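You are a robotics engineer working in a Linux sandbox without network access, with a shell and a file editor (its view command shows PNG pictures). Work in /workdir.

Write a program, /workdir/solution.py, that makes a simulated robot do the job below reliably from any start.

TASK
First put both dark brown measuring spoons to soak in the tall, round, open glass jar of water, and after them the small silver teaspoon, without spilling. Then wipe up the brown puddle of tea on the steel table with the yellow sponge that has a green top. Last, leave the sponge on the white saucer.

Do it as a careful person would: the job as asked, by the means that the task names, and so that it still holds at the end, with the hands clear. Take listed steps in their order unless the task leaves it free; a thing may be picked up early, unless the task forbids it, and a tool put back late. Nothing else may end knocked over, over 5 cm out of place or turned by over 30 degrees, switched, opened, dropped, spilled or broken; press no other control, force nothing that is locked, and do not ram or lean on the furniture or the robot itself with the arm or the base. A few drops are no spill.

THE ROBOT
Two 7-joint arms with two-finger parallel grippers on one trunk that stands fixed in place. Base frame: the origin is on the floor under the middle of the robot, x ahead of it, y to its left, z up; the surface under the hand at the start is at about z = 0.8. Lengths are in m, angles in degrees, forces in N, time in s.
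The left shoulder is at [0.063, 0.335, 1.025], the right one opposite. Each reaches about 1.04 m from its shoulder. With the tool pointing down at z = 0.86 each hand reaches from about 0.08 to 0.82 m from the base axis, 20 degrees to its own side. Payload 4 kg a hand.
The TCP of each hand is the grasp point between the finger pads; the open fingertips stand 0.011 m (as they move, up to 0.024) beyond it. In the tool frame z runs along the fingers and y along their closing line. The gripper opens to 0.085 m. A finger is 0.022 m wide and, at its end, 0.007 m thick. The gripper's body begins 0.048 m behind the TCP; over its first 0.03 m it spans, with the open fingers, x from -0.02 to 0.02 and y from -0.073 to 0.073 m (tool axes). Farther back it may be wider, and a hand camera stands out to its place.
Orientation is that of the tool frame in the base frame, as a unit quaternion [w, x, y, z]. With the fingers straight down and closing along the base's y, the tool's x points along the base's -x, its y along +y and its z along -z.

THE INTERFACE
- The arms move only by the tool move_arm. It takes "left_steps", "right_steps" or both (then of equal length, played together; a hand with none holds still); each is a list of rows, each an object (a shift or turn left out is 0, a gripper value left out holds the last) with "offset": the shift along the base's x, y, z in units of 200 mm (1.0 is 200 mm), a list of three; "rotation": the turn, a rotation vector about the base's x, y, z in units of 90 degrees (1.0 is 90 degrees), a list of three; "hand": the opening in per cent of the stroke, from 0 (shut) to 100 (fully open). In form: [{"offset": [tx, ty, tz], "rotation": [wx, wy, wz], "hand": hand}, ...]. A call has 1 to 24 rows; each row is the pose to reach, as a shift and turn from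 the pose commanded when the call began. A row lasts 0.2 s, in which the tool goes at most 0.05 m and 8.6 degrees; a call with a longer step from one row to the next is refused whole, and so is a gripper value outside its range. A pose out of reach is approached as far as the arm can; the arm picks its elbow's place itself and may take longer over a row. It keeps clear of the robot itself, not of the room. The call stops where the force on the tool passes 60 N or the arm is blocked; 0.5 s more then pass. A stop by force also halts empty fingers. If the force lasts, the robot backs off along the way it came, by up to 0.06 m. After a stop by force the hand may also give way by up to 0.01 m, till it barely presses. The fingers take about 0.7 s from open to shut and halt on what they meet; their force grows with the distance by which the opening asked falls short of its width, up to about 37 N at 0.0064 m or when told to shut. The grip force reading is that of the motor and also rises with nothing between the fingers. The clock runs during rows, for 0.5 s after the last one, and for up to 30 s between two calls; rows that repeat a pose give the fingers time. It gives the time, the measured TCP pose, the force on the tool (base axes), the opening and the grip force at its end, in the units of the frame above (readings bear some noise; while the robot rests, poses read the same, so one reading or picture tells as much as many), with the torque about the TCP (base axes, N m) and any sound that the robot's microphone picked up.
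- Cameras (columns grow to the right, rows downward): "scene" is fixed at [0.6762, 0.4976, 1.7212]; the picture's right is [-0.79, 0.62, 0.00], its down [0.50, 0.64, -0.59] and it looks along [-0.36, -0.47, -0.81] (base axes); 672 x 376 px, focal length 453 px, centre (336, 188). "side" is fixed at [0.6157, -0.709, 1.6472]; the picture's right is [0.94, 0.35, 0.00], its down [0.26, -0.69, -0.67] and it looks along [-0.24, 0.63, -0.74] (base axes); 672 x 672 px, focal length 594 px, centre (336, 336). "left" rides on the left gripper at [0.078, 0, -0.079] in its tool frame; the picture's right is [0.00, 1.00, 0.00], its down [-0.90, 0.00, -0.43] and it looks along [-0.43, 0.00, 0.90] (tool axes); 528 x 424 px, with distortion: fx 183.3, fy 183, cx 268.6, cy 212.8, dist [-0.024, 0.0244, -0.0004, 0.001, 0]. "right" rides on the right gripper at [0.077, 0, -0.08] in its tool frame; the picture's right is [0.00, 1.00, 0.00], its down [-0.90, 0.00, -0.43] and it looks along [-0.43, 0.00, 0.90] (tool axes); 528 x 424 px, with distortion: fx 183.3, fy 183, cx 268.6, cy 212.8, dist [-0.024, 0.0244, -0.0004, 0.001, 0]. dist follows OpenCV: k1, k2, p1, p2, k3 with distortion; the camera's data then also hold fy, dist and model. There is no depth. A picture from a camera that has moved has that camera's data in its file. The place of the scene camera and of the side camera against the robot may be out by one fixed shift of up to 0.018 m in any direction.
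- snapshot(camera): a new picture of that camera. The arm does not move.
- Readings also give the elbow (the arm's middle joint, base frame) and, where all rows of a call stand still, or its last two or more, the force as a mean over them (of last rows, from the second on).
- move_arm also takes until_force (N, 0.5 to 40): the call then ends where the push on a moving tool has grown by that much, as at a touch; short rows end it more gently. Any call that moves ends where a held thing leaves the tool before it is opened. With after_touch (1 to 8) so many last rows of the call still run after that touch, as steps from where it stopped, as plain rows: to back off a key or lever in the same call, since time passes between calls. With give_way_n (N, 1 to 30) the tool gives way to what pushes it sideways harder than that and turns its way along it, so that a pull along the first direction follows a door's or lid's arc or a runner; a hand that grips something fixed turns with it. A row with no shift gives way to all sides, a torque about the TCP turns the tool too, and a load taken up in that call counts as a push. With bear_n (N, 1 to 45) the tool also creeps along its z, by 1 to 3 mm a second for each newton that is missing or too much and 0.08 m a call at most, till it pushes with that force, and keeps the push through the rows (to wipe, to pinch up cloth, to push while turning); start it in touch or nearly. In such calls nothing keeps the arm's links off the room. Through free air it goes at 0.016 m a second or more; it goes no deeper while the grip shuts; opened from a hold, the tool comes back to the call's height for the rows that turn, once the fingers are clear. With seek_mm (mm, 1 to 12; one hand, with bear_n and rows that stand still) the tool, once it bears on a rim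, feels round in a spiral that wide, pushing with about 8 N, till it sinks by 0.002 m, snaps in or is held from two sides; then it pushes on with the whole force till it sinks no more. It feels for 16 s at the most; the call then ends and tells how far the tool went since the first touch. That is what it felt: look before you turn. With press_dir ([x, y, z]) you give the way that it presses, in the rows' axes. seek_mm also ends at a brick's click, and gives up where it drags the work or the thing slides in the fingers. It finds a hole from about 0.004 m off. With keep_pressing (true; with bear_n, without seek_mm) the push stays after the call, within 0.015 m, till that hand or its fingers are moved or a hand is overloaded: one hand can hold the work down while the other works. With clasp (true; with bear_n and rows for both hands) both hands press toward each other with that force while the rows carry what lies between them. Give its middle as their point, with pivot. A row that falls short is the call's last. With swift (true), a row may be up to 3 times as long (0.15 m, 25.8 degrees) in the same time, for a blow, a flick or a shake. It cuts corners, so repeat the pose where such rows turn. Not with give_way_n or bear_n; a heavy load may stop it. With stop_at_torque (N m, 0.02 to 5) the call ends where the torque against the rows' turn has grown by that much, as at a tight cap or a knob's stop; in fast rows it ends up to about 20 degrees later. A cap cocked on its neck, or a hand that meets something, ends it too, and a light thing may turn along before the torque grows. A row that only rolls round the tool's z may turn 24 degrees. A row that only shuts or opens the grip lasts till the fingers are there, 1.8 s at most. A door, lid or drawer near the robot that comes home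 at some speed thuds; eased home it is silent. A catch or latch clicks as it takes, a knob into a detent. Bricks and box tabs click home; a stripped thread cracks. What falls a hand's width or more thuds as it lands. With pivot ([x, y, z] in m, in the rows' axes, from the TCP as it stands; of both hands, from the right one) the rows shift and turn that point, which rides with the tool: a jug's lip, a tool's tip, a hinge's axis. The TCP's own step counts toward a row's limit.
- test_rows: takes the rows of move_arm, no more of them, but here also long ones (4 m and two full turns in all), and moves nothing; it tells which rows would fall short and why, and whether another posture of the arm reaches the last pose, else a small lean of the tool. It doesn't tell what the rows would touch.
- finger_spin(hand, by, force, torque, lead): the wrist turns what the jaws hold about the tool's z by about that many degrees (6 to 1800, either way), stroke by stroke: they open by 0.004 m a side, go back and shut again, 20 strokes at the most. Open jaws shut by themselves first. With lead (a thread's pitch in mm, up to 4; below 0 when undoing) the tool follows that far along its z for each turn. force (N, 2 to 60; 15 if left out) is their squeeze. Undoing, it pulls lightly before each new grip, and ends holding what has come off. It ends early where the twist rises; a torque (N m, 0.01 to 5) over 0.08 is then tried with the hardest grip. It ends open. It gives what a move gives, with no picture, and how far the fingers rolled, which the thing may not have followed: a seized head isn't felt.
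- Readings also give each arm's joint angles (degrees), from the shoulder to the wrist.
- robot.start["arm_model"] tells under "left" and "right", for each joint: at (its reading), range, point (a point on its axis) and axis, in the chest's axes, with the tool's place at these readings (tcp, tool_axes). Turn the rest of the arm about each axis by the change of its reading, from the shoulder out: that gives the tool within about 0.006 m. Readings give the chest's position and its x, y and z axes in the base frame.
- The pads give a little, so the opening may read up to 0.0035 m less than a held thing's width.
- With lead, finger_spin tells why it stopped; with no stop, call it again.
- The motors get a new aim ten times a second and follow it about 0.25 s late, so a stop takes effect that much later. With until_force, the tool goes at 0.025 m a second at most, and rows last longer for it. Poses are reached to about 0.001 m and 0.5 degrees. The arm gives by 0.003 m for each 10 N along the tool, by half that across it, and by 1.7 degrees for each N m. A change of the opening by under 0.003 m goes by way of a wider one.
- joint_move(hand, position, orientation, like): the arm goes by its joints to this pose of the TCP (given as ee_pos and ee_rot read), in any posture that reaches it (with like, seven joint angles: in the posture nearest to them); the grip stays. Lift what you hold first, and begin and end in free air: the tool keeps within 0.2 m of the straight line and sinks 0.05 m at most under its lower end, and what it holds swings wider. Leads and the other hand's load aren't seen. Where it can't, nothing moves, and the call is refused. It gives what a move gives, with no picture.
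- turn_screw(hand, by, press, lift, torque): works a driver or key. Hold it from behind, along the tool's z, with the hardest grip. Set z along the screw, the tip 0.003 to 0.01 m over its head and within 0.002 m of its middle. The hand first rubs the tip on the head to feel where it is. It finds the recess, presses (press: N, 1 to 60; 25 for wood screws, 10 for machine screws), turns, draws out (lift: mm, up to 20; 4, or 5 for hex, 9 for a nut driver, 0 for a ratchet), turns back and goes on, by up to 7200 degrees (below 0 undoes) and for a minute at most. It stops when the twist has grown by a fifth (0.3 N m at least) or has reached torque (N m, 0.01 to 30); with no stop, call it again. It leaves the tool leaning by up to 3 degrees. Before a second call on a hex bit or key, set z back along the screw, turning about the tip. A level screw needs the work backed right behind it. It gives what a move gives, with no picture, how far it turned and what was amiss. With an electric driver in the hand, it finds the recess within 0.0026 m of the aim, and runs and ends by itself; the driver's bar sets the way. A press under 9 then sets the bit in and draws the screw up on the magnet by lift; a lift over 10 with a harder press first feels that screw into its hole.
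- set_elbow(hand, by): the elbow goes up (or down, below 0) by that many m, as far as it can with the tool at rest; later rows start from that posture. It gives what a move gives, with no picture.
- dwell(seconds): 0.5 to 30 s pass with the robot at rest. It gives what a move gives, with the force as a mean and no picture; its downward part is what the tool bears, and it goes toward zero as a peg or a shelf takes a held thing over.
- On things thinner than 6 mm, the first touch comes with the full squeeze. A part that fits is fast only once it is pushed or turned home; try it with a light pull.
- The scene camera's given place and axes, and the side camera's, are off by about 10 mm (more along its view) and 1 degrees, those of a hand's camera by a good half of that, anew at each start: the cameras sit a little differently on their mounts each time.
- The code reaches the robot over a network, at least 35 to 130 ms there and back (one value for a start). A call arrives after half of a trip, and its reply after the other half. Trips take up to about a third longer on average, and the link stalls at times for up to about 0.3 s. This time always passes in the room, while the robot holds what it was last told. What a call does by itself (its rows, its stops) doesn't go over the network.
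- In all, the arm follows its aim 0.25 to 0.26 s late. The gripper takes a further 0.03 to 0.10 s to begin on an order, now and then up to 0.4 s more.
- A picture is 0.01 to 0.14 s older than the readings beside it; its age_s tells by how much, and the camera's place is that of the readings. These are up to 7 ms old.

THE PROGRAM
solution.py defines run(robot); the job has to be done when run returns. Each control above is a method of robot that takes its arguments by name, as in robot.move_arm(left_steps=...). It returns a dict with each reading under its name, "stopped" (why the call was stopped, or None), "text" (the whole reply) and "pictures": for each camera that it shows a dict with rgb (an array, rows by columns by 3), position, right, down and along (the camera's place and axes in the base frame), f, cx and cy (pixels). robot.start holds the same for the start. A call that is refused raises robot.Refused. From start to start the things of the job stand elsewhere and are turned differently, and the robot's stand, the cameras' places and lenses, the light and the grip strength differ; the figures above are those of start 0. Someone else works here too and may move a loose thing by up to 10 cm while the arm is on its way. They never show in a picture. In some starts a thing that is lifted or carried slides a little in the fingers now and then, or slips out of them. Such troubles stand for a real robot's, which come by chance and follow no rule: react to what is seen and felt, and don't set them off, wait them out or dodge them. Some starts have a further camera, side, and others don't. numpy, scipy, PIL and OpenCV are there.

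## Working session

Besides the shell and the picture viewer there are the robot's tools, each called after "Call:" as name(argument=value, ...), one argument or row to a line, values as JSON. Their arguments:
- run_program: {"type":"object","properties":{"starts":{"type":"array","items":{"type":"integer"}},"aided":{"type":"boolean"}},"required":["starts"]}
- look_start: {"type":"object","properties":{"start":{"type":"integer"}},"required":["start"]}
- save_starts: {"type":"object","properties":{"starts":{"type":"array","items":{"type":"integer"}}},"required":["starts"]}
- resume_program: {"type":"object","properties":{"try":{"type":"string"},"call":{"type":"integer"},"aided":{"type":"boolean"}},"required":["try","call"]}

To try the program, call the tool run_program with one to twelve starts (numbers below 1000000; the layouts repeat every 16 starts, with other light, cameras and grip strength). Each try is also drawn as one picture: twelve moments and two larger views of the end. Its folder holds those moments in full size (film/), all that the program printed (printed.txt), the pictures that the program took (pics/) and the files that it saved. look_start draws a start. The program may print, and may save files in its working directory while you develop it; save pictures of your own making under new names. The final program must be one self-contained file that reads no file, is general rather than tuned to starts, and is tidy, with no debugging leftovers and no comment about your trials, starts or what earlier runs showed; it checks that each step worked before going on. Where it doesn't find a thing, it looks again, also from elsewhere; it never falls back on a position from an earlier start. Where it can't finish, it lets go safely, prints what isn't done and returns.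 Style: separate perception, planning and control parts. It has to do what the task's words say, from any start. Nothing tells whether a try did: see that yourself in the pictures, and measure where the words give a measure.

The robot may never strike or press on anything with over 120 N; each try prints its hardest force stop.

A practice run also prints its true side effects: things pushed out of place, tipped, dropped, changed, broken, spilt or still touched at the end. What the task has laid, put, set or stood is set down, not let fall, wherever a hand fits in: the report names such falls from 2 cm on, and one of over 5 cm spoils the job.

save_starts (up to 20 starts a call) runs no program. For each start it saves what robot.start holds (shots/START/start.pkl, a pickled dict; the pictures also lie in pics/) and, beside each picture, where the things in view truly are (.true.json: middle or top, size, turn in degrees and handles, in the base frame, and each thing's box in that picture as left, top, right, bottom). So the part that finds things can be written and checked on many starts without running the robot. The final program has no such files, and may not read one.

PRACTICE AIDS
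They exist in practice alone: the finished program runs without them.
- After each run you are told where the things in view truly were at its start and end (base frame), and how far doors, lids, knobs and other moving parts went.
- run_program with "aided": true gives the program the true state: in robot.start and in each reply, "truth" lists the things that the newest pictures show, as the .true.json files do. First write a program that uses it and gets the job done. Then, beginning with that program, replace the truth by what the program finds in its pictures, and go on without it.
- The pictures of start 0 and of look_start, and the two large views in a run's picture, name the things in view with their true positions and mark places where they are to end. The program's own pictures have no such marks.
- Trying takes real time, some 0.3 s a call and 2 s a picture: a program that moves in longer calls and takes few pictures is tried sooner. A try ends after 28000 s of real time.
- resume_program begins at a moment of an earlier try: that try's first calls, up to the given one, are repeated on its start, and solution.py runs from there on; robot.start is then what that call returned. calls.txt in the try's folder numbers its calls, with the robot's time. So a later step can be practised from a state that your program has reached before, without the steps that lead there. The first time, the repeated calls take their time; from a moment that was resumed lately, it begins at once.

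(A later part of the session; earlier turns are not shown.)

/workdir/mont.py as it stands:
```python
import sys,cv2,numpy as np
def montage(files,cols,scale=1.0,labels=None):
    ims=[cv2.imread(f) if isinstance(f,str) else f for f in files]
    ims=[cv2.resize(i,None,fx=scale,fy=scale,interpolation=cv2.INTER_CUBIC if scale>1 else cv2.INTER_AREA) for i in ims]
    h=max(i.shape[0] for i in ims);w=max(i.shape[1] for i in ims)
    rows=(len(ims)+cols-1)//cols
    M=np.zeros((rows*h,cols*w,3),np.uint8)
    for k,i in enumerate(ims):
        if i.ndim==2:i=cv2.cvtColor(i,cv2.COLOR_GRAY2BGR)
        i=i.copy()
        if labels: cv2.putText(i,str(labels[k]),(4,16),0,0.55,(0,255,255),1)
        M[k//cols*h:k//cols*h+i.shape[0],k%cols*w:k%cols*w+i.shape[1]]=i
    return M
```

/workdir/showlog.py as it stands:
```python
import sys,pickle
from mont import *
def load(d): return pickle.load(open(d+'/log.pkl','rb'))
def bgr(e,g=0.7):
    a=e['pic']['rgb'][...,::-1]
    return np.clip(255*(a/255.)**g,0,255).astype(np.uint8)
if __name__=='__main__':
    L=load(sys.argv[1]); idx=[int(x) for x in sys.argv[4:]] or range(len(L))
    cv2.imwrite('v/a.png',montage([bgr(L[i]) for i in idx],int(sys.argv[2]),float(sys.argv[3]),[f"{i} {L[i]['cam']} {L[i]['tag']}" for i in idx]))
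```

```bash
cd /workdir; ls runs | tail -4; for d in runs/008_start*; do echo == $d; grep -v '^  ' $d/dbg.txt | grep -E "SETB|Error|inhand|hit|^end|touch|lifted|released" | cut -c1-260; done
```

```text
008_start0
008_start1
008_start14
008_start7
== runs/008_start0
touch True [ 0.0001 -0.0002  0.0003  0.1148  0.2293  0.1144]
lifted [-0.0005 -0.0009  0.0014  0.1148  0.2293  0.1144]
inhand [0.082  0.     0.0212] 6 [180.1148   0.2293   0.1144]
inhand [ 0.0819 -0.0001  0.0206] 80 [304.9535  86.7836  -2.773 ]
dip hit False [-0.0011 -0.      0.0008 -0.0465 -0.2429  0.227 ]
inhand [0.0825 0.0003 0.0208] 80 [304.9535  86.7836  -2.773 ]
released 12 [('measu', [0.699, 0.149, 0.894], 160.0, 77), ('glass', [0.686, 0.18, 0.882], -151.0, 0), ('measu', [0.369, 0.128, 0.803], 0.0, 6), ('teasp', [0.321, 0.294, 0.807], 62.0, 0)]
touch True [ 0.0005 -0.0007  0.0003  0.0002 -0.1146 -0.2292]
lifted [ 0.0001 -0.0003  0.0017 -0.1144 -0.1144 -0.2293]
inhand [0.0809 0.0004 0.0208] 6 [180.0005  -0.2292  -0.2292]
inhand [ 0.0805 -0.0001  0.0208] 81 [314.9946  87.0129   2.9744]
dip hit True [-0.016   0.0003  0.0945  0.0667 -0.0435  0.052 ]
inhand [ 0.068  -0.001   0.0254] 83 [315.0667  86.983    3.052 ]
released 23 [('measu', [0.685, 0.179, 0.894], -158.0, 117), ('glass', [0.686, 0.18, 0.882], -151.0, 0), ('measu', [0.705, 0.165, 0.923], 174.0, 61), ('teasp', [0.321, 0.294, 0.807], 62.0, 0)]
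touch True [ 0.0001 -0.0003  0.0005 -0.308   0.1174  0.1967]
lifted [-0.0006  0.0002  0.0019 -0.308   0.1174  0.1967]
inhand [ 0.0284 -0.0002  0.0181] 1 [241.692    0.1174   0.1967]
inhand [ 0.0207 -0.0002  0.0207] 76 [305.014   74.5508  -0.0689]
dip hit False [ 0.      0.0005  0.0002  0.014  -0.0735 -0.0689]
inhand [ 0.0168 -0.0002  0.0212] 77 [305.014   74.5508  -0.0689]
released 34 [('measu', [0.687, 0.175, 0.895], -158.0, 116), ('glass', [0.686, 0.18, 0.882], -151.0, 0), ('measu', [0.703, 0.159, 0.923], -172.0, 73), ('teasp', [0.675, 0.175, 0.865], 92.0, 61)]
end 38 [('measu', [0.687, 0.175, 0.895], -158.0, 116), ('glass', [0.686, 0.18, 0.882], -151.0, 0), ('measu', [0.703, 0.159, 0.923], -172.0, 73), ('teasp', [0.675, 0.175, 0.865], 92.0, 61)]
== runs/008_start1
touch True [ 0.0004 -0.0003  0.0006  0.1145  0.1145 -0.1147]
lifted [ 0.0003 -0.0001  0.0015  0.1145  0.1145 -0.1147]
inhand [0.0802 0.0002 0.0214] 6 [180.1145   0.1145  -0.1147]
inhand [0.0775 0.0002 0.0249] 84 [275.0726  86.8259  -3.0148]
dip hit False [ 0.0005  0.0002  0.0004  0.1843 -0.0889 -0.0167]
inhand [ 0.077  -0.0003  0.0257] 84 [275.1843  86.9376  -3.0167]
released 12 [('measu', [0.503, -0.049, 0.896], 153.0, 84), ('glass', [0.502, -0.013, 0.882], 173.0, 0), ('measu', [0.37, 0.128, 0.803], 0.0, 6), ('teasp', [0.392, 0.393, 0.807], 129.0, 0)]
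touch True [ 0.0005 -0.0008  0.0007 -0.1148 -0.1148  0.2291]
lifted [ 0.0004 -0.001   0.0017 -0.115  -0.2294  0.229 ]
inhand [ 0.0796 -0.0002  0.021 ] 6 [179.885   -0.2294   0.229 ]
inhand [ 0.0729 -0.0009  0.0336] 89 [274.8534  86.913    3.0006]
dip hit False [-0.0007  0.0001  0.0006 -0.1466 -0.1135  0.0006]
inhand [ 0.075  -0.0005  0.0273] 84 [274.8534  86.913    3.0006]
released 23 [('measu', [0.503, -0.018, 0.895], -159.0, 116), ('glass', [0.502, -0.013, 0.882], 173.0, 0), ('measu', [0.506, -0.051, 0.896], 37.0, 84), ('teasp', [0.392, 0.393, 0.807], 129.0, 0)]
touch True [ 0.0001 -0.0012  0.0002 -0.0795 -0.0046 -0.2563]
lifted [ 0.0004 -0.0008  0.0014 -0.0796  0.0988 -0.2069]
inhand [0.0292 0.0001 0.0178] 2 [308.9205  -0.0046  -0.2563]
SETBACK the left arm did not arrive: stopped in row 7 (left hand): the held thing left the tool; the commanded pose is now the measured one
touch True [ 0.0002 -0.0006  0.0007  0.0479 -0.3566  0.2087]
lifted [ 0.0002 -0.0007  0.0018  0.0479 -0.3566  0.2087]
inhand [0.0292 0.0003 0.0179] 13 [308.0479  -0.3566   0.2087]
inhand [0.0293 0.0012 0.0187] 77 [274.9103  74.6489   0.0259]
dip hit False [ 0.0007 -0.0007  0.0004 -0.0738  0.1333 -0.0924]
inhand [0.0284 0.0002 0.0175] 77 [274.9262  74.7575  -0.0924]
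released 38 [('measu', [0.501, -0.013, 0.894], -155.0, 117), ('glass', [0.502, -0.013, 0.882], 173.0, 0), ('measu', [0.499, -0.023, 0.896], -25.0, 114), ('teasp', [0.498, -0.009, 0.874], 52.0, 87)]
end 42 [('measu', [0.501, -0.013, 0.894], -155.0, 117), ('glass', [0.502, -0.013, 0.882], 173.0, 0), ('measu', [0.499, -0.023, 0.896], -25.0, 114), ('teasp', [0.498, -0.009, 0.874], 52.0, 87)]
== runs/008_start14
touch True [-0.0003  0.0003  0.0004 -0.1146  0.1146  0.0001]
lifted [ 0.0001  0.0001  0.0015 -0.1146  0.1146  0.0001]
inhand [ 0.0805 -0.      0.0208] 6 [180.       0.1146   0.    ]
inhand [0.0773 0.0002 0.0285] 86 [299.8473  86.9015  -3.3873]
dip hit False [-0.0001  0.0004  0.0005 -0.0411 -0.3192 -0.2135]
inhand [0.0769 0.0005 0.0266] 84 [299.9589  86.7073  -3.2135]
released 12 [('measu', [0.745, 0.048, 0.896], 179.0, 85), ('glass', [0.729, 0.08, 0.882], -165.0, 0), ('measu', [0.42, 0.128, 0.803], 0.0, 6), ('teasp', [0.403, 0.536, 0.807], -3.0, 0)]
touch True [-0.0002  0.0003  0.0005  0.2292 -0.2292  0.0005]
lifted [-0.0002  0.0004  0.0025  0.2292 -0.4584  0.0009]
inhand [0.0807 0.0006 0.0224] 6 [180.2293  -0.1148  -0.1144]
inhand [0.0782 0.0002 0.0302] 86 [299.9702  86.9892   2.9425]
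dip hit False [ 0.0003  0.001  -0.0004  0.0862  0.2176 -0.004 ]
inhand [ 0.0782 -0.0003  0.0267] 84 [300.0862  87.2441   2.996 ]
released 23 [('measu', [0.731, 0.077, 0.895], -129.0, 116), ('glass', [0.729, 0.08, 0.882], -165.0, 0), ('measu', [0.746, 0.049, 0.896], 56.0, 85), ('teasp', [0.403, 0.536, 0.807], -3.0, 0)]
touch True [-0.0002  0.0005  0.0003 -0.2074  0.3403  0.1241]
lifted [-0.      0.0005  0.0014 -0.207   0.3371  0.2386]
inhand [ 0.0288 -0.0002  0.0178] 3 [176.7923   0.1145   0.0032]
inhand [ 0.0276 -0.0004  0.0171] 74 [299.774   74.2345  -0.0309]
dip hit False [ 0.001   0.0003  0.0005 -0.226  -0.3897 -0.0309]
inhand [0.0284 0.0001 0.0175] 74 [299.774   74.2345  -0.0309]
released 34 [('measu', [0.73, 0.078, 0.896], -128.0, 117), ('glass', [0.729, 0.08, 0.882], -165.0, 0), ('measu', [0.735, 0.065, 0.898], 16.0, 112), ('teasp', [0.725, 0.081, 0.873], 112.0, 78)]
end 38 [('measu', [0.73, 0.077, 0.895], -128.0, 116), ('glass', [0.729, 0.08, 0.882], -165.0, 0), ('measu', [0.733, 0.066, 0.896], 13.0, 113), ('teasp', [0.725, 0.079, 0.872], 110.0, 77)]
== runs/008_start7
touch True [-0.0001 -0.0001  0.0004 -0.1147  0.1147 -0.1145]
lifted [-0.0002 -0.0002  0.0018 -0.1148  0.1148 -0.2291]
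inhand [ 0.0808 -0.0007  0.0213] 6 [179.8852   0.1148  -0.2291]
inhand [ 0.0804 -0.0003  0.0208] 81 [310.2136  86.9387  -3.0286]
dip hit False [ 0.0005  0.0004 -0.0008  0.1042  0.0217 -0.0719]
inhand [ 0.0811 -0.0002  0.0208] 81 [310.1042  87.0482  -3.0719]
released 12 [('measu', [0.823, 0.177, 0.894], -178.0, 80), ('glass', [0.805, 0.2, 0.882], 140.0, 0), ('measu', [0.47, 0.078, 0.803], 0.0, 6), ('teasp', [0.458, 0.314, 0.807], 134.0, 0)]
touch True [-0.0004 -0.0004  0.0003  0.2292  0.0002  0.1146]
lifted [-0.0002 -0.0005  0.0016  0.2292  0.0002  0.1146]
inhand [0.081  0.0007 0.0212] 6 [180.2292   0.0002   0.1146]
inhand [0.0809 0.0005 0.0205] 81 [320.1261  86.796    2.8905]
dip hit True [-0.016  -0.0019  0.0852  0.203  -0.3541 -0.2381]
inhand [ 0.0811 -0.0005  0.0179] 78 [320.203   86.6724   2.7619]
released 23 [('measu', [0.81, 0.194, 0.895], -144.0, 115), ('glass', [0.805, 0.2, 0.882], 140.0, 0), ('measu', [0.811, 0.193, 0.903], 156.0, 85), ('teasp', [0.458, 0.314, 0.807], 134.0, 0)]
touch True [ 0.0009 -0.001   0.0005 -0.5182  0.181  -0.421 ]
lifted [ 0.0009 -0.0006  0.0018 -0.5185  0.2862 -0.3758]
inhand [ 0.0292 -0.0002  0.0182] 2 [313.4815   0.2862  -0.3758]
inhand [ 0.0295 -0.0002  0.0176] 75 [310.4055  74.6645   0.074 ]
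dip hit False [ 0.0004 -0.0001  0.0003  0.3673  0.1034  0.1032]
inhand [ 0.0292 -0.0005  0.0179] 75 [310.3673  74.7276   0.1032]
released 34 [('measu', [0.812, 0.192, 0.897], -141.0, 115), ('glass', [0.805, 0.2, 0.882], 140.0, 0), ('measu', [0.804, 0.196, 0.894], 158.0, 101), ('teasp', [0.788, 0.203, 0.863], 79.0, 58)]
end 38 [('measu', [0.811, 0.192, 0.896], -140.0, 115), ('glass', [0.805, 0.2, 0.882], 140.0, 0), ('measu', [0.804, 0.196, 0.895], 158.0, 101), ('teasp', [0.788, 0.203, 0.863], 79.0, 58)]
```

```bash
cd /workdir; for s in 0 1 7 14; do echo $s $(grep -A1 lifted runs/008_start$s/dbg.txt | grep -o 'w[0-9.]* g[0-9.]*'); done; grep -B9 -A3 SETBACK runs/008_start1/dbg.txt | cut -c1-230; python3 -c "
from showlog import *
ims=[];lab=[]
for s in (0,7,1,14):
    L=load(f'runs/008_start{s}')
    J=[i for i,e in enumerate(L) if e['tag']=='jar'][1:]
    W=[i for i,e in enumerate(L) if e['tag']=='watch'][1:2]
    for i in J: ims.append(cv2.resize(bgr(L[i])[30:260,150:390],None,fx=1.84,fy=1.84,interpolation=cv2.INTER_CUBIC));lab.append(f'{s} {i}')
    for i in W: ims.append(bgr(L[i])[:,40:490]);lab.append(f'{s} {i}')
cv2.imwrite('v/a.png',montage(ims,4,1,lab))
"
```

```text
0 w0.0204 g36.5 w0.0203 g37.2 w0.0085 g36.5
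1 w0.0207 g43.2 w0.0204 g42.4 w0.0085 g42.7 w0.0084 g42.7
7 w0.0201 g38.2 w0.0204 g37.8 w0.0082 g38.5
14 w0.0204 g37.8 w0.0204 g37.0 w0.0083 g37.7
   116.8 l 13 ['until_force'] p[0.4097, 0.37, 0.8237] q[21, 30, 38, 123, -31, 37, -90] F[-0.4, 0.3, 0.9] w0.0251 g0.1 stopped in row 8 (left hand): the force on the tool changed by as much 
touch True [ 0.0001 -0.0012  0.0002 -0.0795 -0.0046 -0.2563]
   118.1 l 3 [] p[0.41, 0.3704, 0.8249] q[21, 30, 38, 123, -30, 37, -91] F[-0.8, -0.2, 0.2] w0.0251 g0.1  
lifted [ 0.0004 -0.0008  0.0014 -0.0796  0.0988 -0.2069]
   119.4 l 1 [] p[0.41, 0.3704, 0.8249] q[21, 30, 38, 123, -30, 37, -91] F[0.2, -0.2, -0.2] w0.0085 g42.7  
   121.2 l 6 [] p[0.4103, 0.3703, 0.8748] q[26, 24, 43, 119, -23, 45, -97] F[-0.3, -0.1, 0.1] w0.0085 g42.4  
inhand [0.0292 0.0001 0.0178] 2 [308.9205  -0.0046  -0.2563]
dip Dip(near=array([  0.4941,   0.0774,   1.1196, 275.    ,  74.6242,   0.    ]), over=array([  0.5011,  -0.0023,   1.1196, 275.    ,  74.6242,   0.    ]), inside=array([  0.5011,  -0.0023,   1.0286, 275.    ,  74.6242,   0.    ])
   123.5 l 16 [] p[0.4368, 0.275, 0.9557] q[19, 12, 34, 119, -39, 52, -79] F[-0.6, -0.2, -0.8] w0.0 g30.7 stopped in row 7 (left hand): the held thing left the tool; the comman 
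SETBACK the left arm did not arrive: stopped in row 7 (left hand): the held thing left the tool; the commanded pose is now the measured one
   124.7 l 3 [] p[0.437, 0.2746, 0.9849] q[20, 9, 35, 116, -34, 56, -85] F[-0.7, 0.2, -0.1] w0.0 g30.8  
   126.0 l 1 [] p[0.4363, 0.2756, 0.9847] q[20, 9, 35, 116, -34, 56, -85] F[-0.2, 0.2, 0.4] w0.0403 g0.2  
after setback 30 [('measu', [0.503, -0.017, 0.895], -158.0, 116), ('glass', [0.502, -0.013, 0.882], 173.0, 0), ('measu', [0.499, -0.031, 0.896], -11.0, 107), ('teasp', [0.398, 0.37, 0.807], 128.0, 13)]
```

View /workdir/v/a.png

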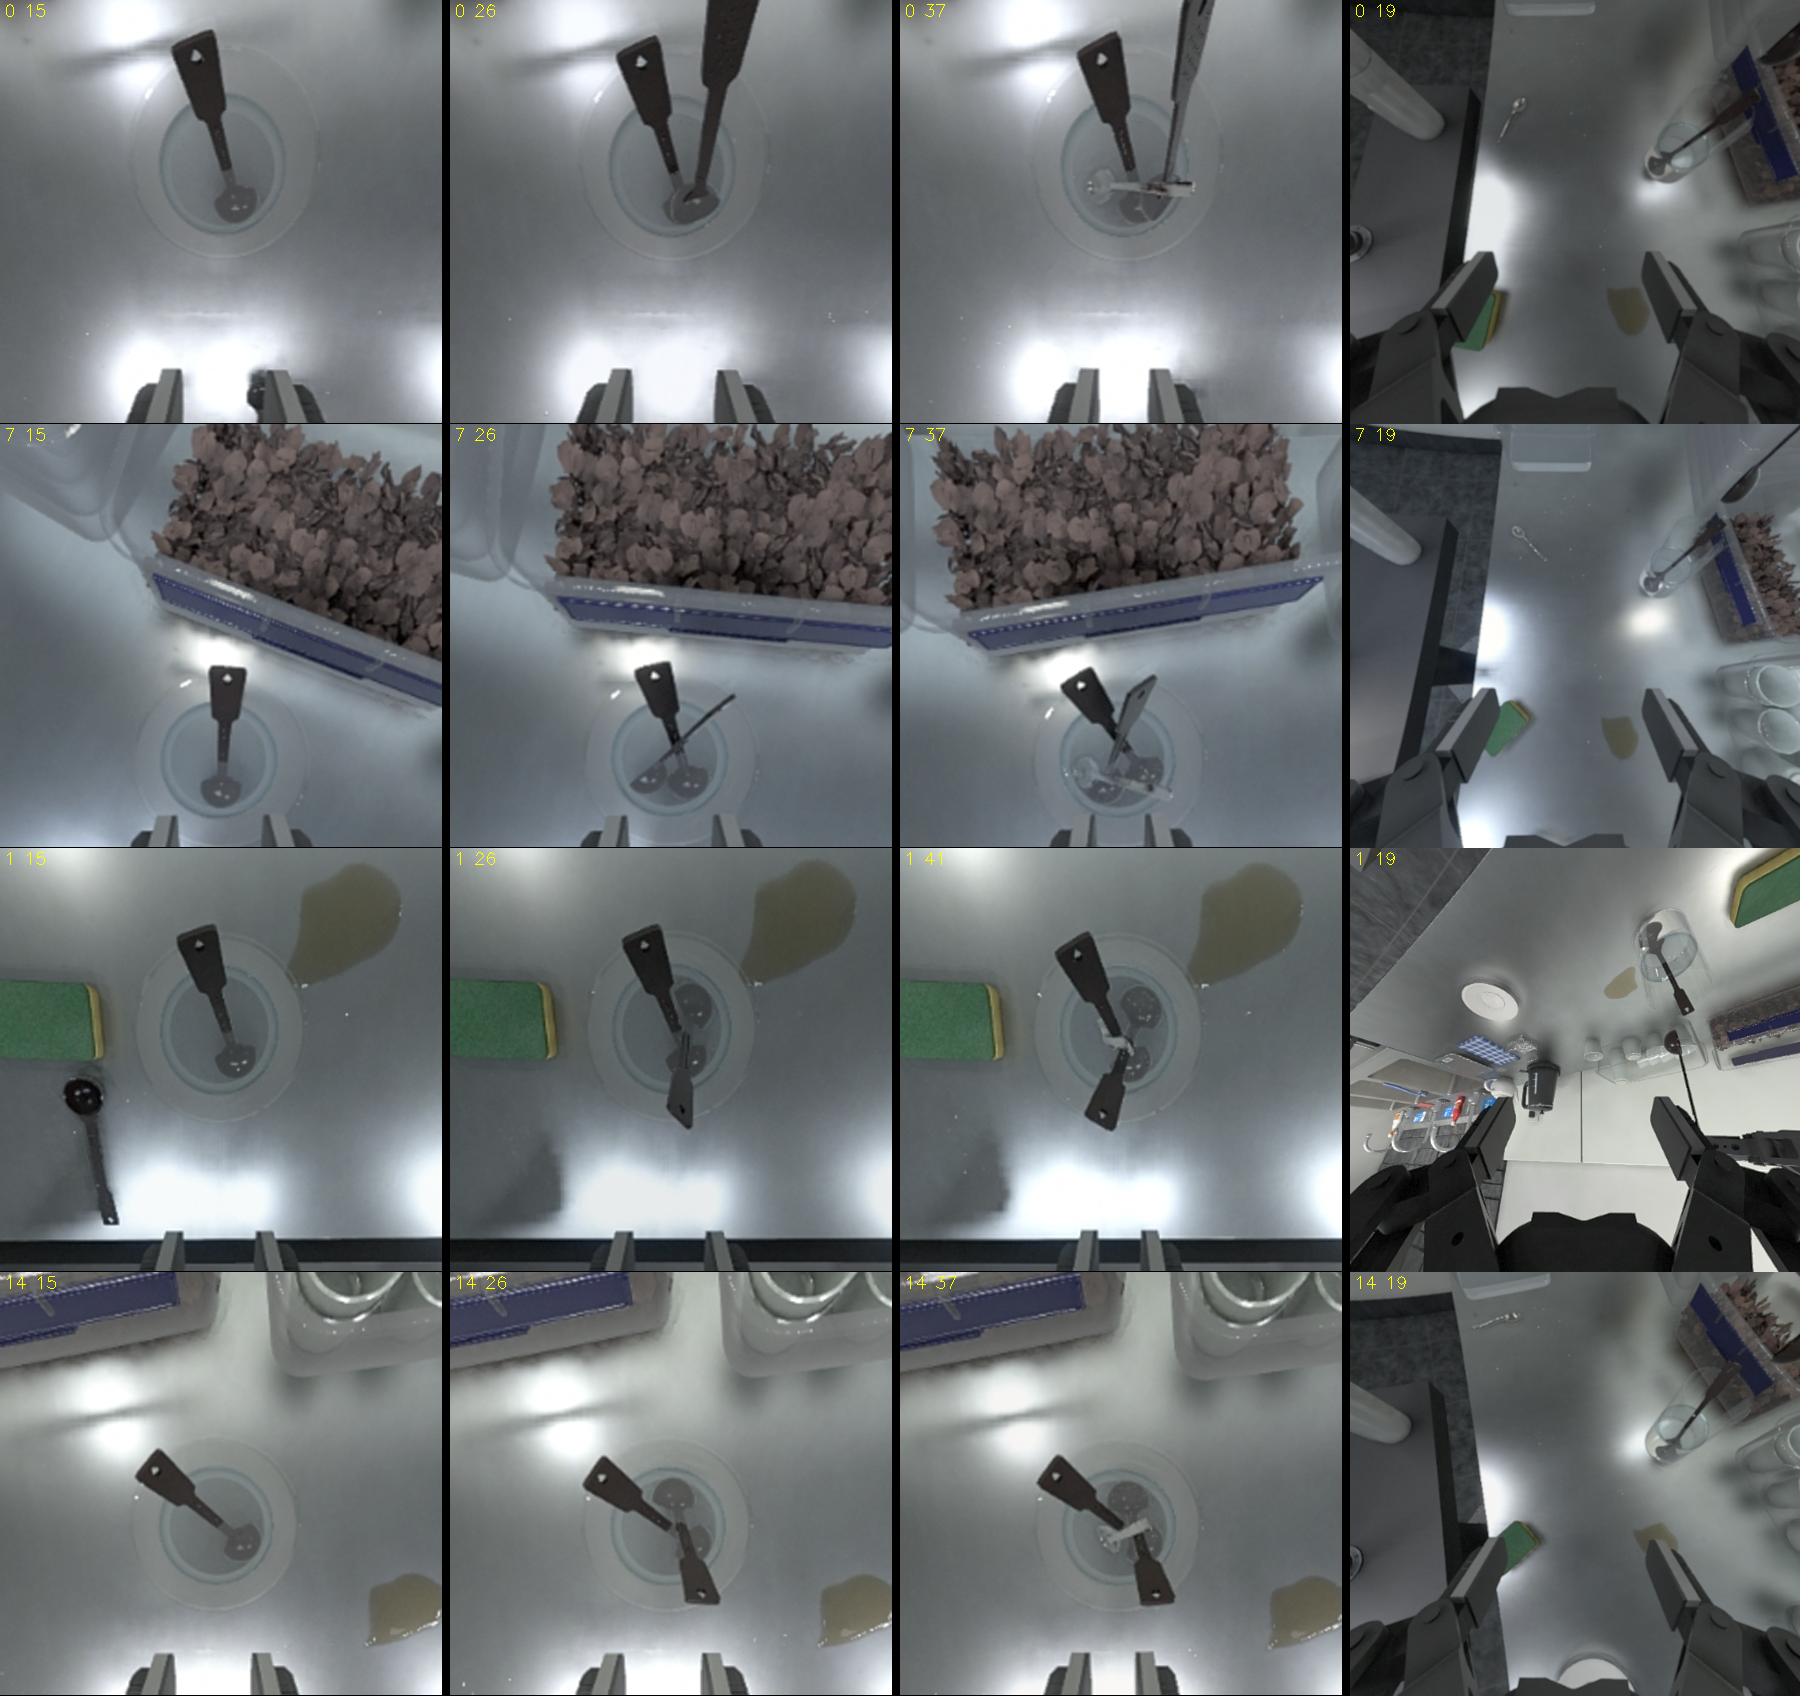

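```bash
cd /workdir; python3 -c "
from showlog import *
ims=[];lab=[]
for s in (0,1,14):
    L=load(f'runs/008_start{s}')
    for tag in('touch','held','over'):
      I=[i for i,e in enumerate(L) if e['tag']==tag]
      for i in (I[1],I[-1]): ims.append(cv2.resize(bgr(L[i])[0:330,165:375],None,fx=1.5,fy=1.5,interpolation=cv2.INTER_CUBIC));lab.append(f'{s} {i} {tag}')
cv2.imwrite('v/a.png',montage(ims,6,1,lab))
"
```

```text
(no output)
```

View /workdir/v/a.png

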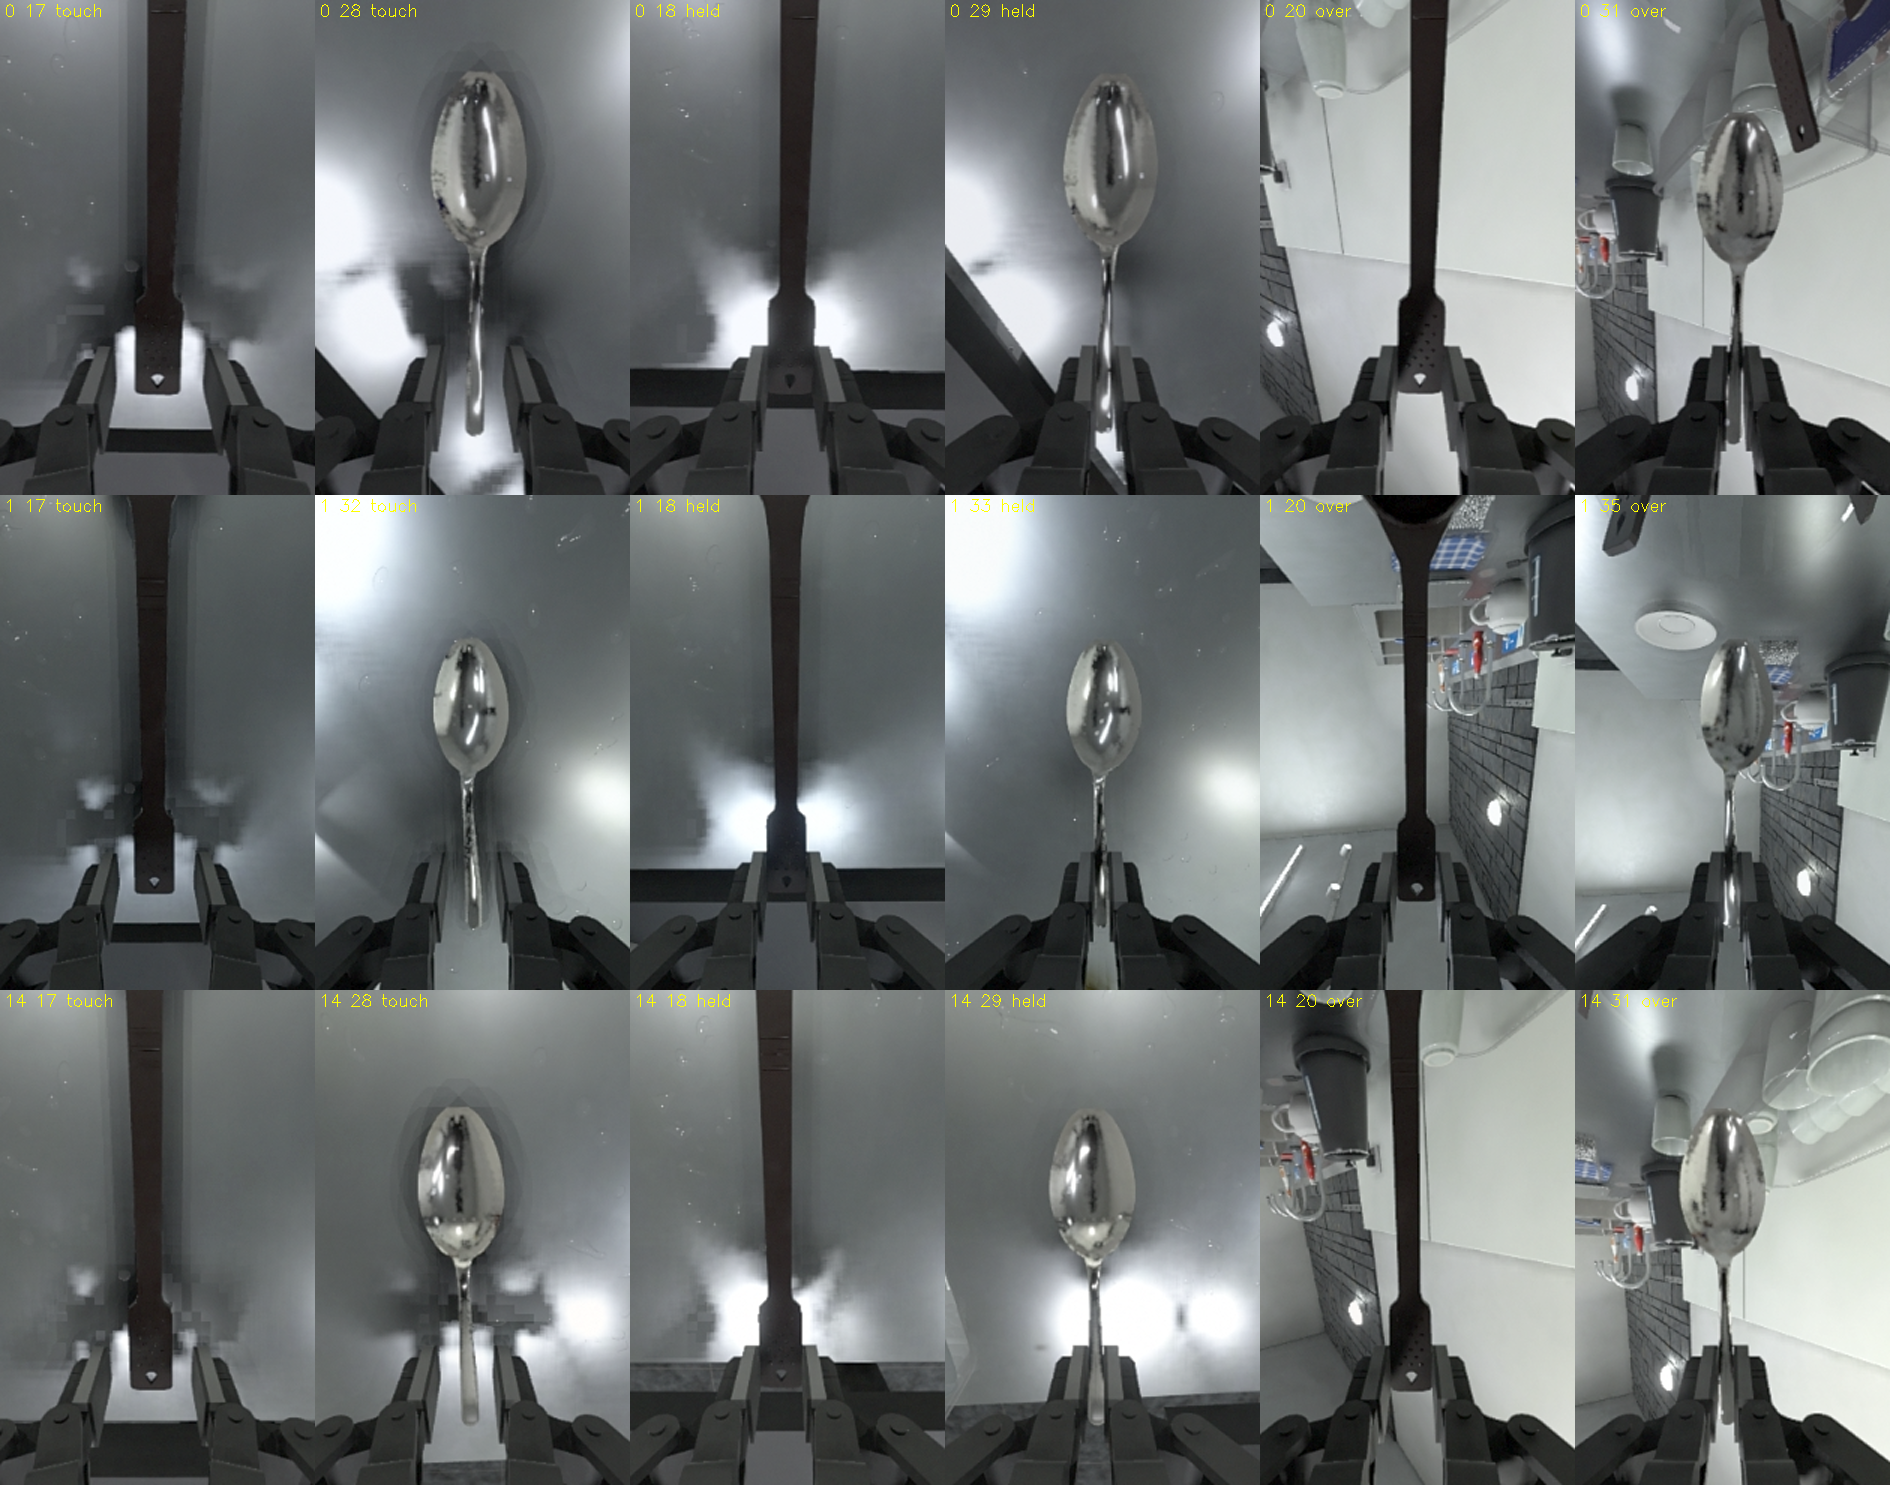

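```bash
cd /workdir && ls && wc -l src/* && cat src/a_head.py src/b_kin.py
```

```text
base.py
dbg.txt
dev.py
fake.py
geo.py
kin.py
lay.py
log.pkl
mont.py
pics
runs
shots
showlog.py
solution.py
src
start0
t1.py
t2.py
v
   63 src/a_head.py
  126 src/b_kin.py
  412 src/d_plan.py
  102 src/e_ctl.py
  113 src/x_aided.py
   34 src/x_collect.py
  850 total
"""Soak three spoons in the jar, wipe up the tea, leave the sponge on the saucer.

Parts: the things, geometry and kinematics, perception, planning, control, the job.
Lengths are in metres and angles in degrees, all in the robot's base frame.
"""
import itertools
from dataclasses import dataclass, field, replace

import cv2
import numpy as np
from scipy import ndimage, optimize
from scipy.spatial import ConvexHull
from scipy.spatial.transform import Rotation

# ======================================================================================
# The things
# ======================================================================================

TABLE_Z = 0.80
JAR_RADIUS, JAR_INNER_RADIUS = 0.05, 0.0465
JAR_FLOOR_Z, JAR_RIM_Z = TABLE_Z + 0.004, TABLE_Z + 0.164
SPONGE_LENGTH, SPONGE_WIDTH, SPONGE_HEIGHT = 0.09, 0.06, 0.032
SAUCER_RADIUS, SAUCER_HEIGHT = 0.075, 0.02


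@dataclass(frozen=True)
class SpoonKind:
    name: str
    length: float
    handle_width: float
    bowl_length: float
    bowl_width: float
    bowl_height: float


MEASURING_SPOON = SpoonKind("measuring spoon", 0.19, 0.022, 0.039, 0.039, 0.0195)
TEASPOON = SpoonKind("teaspoon", 0.14, 0.009, 0.04, 0.029, 0.007)


@dataclass
class Spoon:
    """A spoon on the table: the end of its handle and the direction of its bowl."""
    kind: SpoonKind
    end: np.ndarray
    angle: float

    def point(self, along, height=0.0):
        return np.array([*(self.end + along * heading(self.angle)), TABLE_Z + height])

    @property
    def middle(self):
        return self.point(self.kind.length / 2)[:2]

    @property
    def bowl(self):
        return self.point(self.kind.length - self.kind.bowl_length / 2, self.kind.bowl_height)


@dataclass
class Sponge:
    middle: np.ndarray
    angle: float


# ======================================================================================
# Geometry and kinematics
#
# A pose is [x, y, z, yaw, pitch, roll]. With all angles zero the fingers point down and
# the hand camera is on the robot's side. A positive pitch swings the fingers toward the
# yaw's direction, so that the camera comes to lie underneath. The yaw is not wrapped.
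# ======================================================================================

MIRROR = {"left": -1, "right": 1}
UPPER_ARM, FOREARM, WRIST_TO_TCP = 0.4208, 0.3143, 0.3095
JOINT_LOW = np.array([-150, -110, -1, 14, -158, 20, -158])
JOINT_HIGH = np.array([150, 110, 1, 140, 158, 113, 158])
CAMERA_IN_TOOL = np.array([0.077, 0.0, -0.08])
FULL_OPENING = 0.085


def turn(axis, angle):
    """Rotation matrices about a base axis (0, 1, 2), for any array of angles."""
    angle = np.radians(angle)
    i, j = (axis + 1) % 3, (axis + 2) % 3
    matrix = np.zeros(np.shape(angle) + (3, 3))
    matrix[..., axis, axis] = 1
    matrix[..., i, i] = matrix[..., j, j] = np.cos(angle)
    matrix[..., j, i] = np.sin(angle)
    matrix[..., i, j] = -np.sin(angle)
    return matrix


def tool_axes(pose):
    pose = np.asarray(pose, float)
    return turn(2, pose[..., 3]) @ turn(0, pose[..., 5]) @ turn(1, 180 - pose[..., 4])


def heading(angle):
    angle = np.radians(angle)
    return np.stack([np.cos(angle), np.sin(angle)], -1)


def bearing(vector):
    vector = np.asarray(vector)
    return np.degrees(np.arctan2(vector[..., 1], vector[..., 0]))


def wrap(angle, period=360):
    return (angle + period / 2) % period - period / 2


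def distance(a, b):
    return np.linalg.norm(np.asarray(a)[..., :2] - np.asarray(b)[..., :2], axis=-1)


def pose_placing(point_in_tool, point, yaw, pitch=0.0, roll=0.0):
    """The pose that brings a point fixed to the tool to a point in the room."""
    pose = np.array([0, 0, 0, yaw, pitch, roll], float)
    pose[:3] = np.asarray(point) - tool_axes(pose) @ point_in_tool
    return pose


def shifted(pose, dx=0.0, dy=0.0, dz=0.0):
    return pose + np.array([dx, dy, dz, 0, 0, 0])


def at_height(pose, z):
    return shifted(pose, dz=z - pose[2])


def shoulder(side):
    return np.array([0.06, -0.33 * MIRROR[side], 1.0247])


def joint_angles(side, poses):
    """Inverse kinematics with the elbow straight up; NaN where a pose is out of reach."""
    poses = np.atleast_2d(poses)
    axes = tool_axes(poses)
    wrist = poses[:, :3] - WRIST_TO_TCP * axes[:, :, 2] - shoulder(side)
    reach = np.linalg.norm(wrist, axis=1)
    with np.errstate(invalid="ignore"):
        elbow = 180 - np.degrees(np.arccos((UPPER_ARM**2 + FOREARM**2 - reach**2) / (2 * UPPER_ARM * FOREARM)))
        lift = np.degrees(np.arccos(wrist[:, 2] / reach)
                          - np.arccos((UPPER_ARM**2 + reach**2 - FOREARM**2) / (2 * UPPER_ARM * reach)))
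    swing = bearing(wrist)
    rest = np.swapaxes(turn(2, swing) @ turn(1, lift + elbow), 1, 2) @ axes @ turn(2, 180)
    first = np.degrees(np.arctan2(rest[:, 1, 2], rest[:, 0, 2]))
    bend = np.degrees(np.arccos(np.clip(rest[:, 2, 2], -1, 1)))
    last = np.degrees(np.arctan2(rest[:, 2, 1], -rest[:, 2, 0]))
    sign = MIRROR[side]
    return np.stack([sign * swing, lift, 0 * lift, elbow, -sign * first, bend, -sign * last], 1)


def joint_margins(side, poses):
    """Degrees left to the nearest joint limit at each pose; far below zero where the arm can't get there."""
    poses = np.atleast_2d(poses)
    angles = joint_angles(side, poses)
    margins = np.delete(np.minimum(angles - JOINT_LOW, JOINT_HIGH - angles), 2, axis=1).min(1)
    same_turn = np.abs(poses[:, 3] - rough_yaw(side, angles[:, 0], angles[:, 6])) < 180
    return np.where(same_turn, margins, -99.0)


def rough_yaw(side, first_joint, last_joint):
    """Tells which whole turn an unwrapped yaw is in."""
    return MIRROR[side] * (first_joint + last_joint - 180)


def joint_margin(side, path):
    """The least margin along a finely sampled path."""
    jumps = np.abs(np.diff(joint_angles(side, path), axis=0))
    return -99.0 if (jumps > 30).any() else float(joint_margins(side, path).min())


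def path_lengths(waypoints, step, turn_step):
    """Running length of a path, counted in steps of the given size."""
    change = np.diff(waypoints, axis=0)
    size = np.maximum(np.linalg.norm(change[:, :3], axis=1) / step,
                      np.linalg.norm(change[:, 3:], axis=1) / turn_step)
    return np.concatenate([[0], np.cumsum(size + 1e-9)])


def poses_along(waypoints, lengths, at):
    return np.stack([np.interp(at, lengths, column) for column in np.asarray(waypoints).T], 1)


def sample_path(waypoints, step=0.02, turn_step=6.0):
    lengths = path_lengths(waypoints, step, turn_step)
    return poses_along(waypoints, lengths, np.union1d(np.arange(0, lengths[-1], 1.0), lengths))
```

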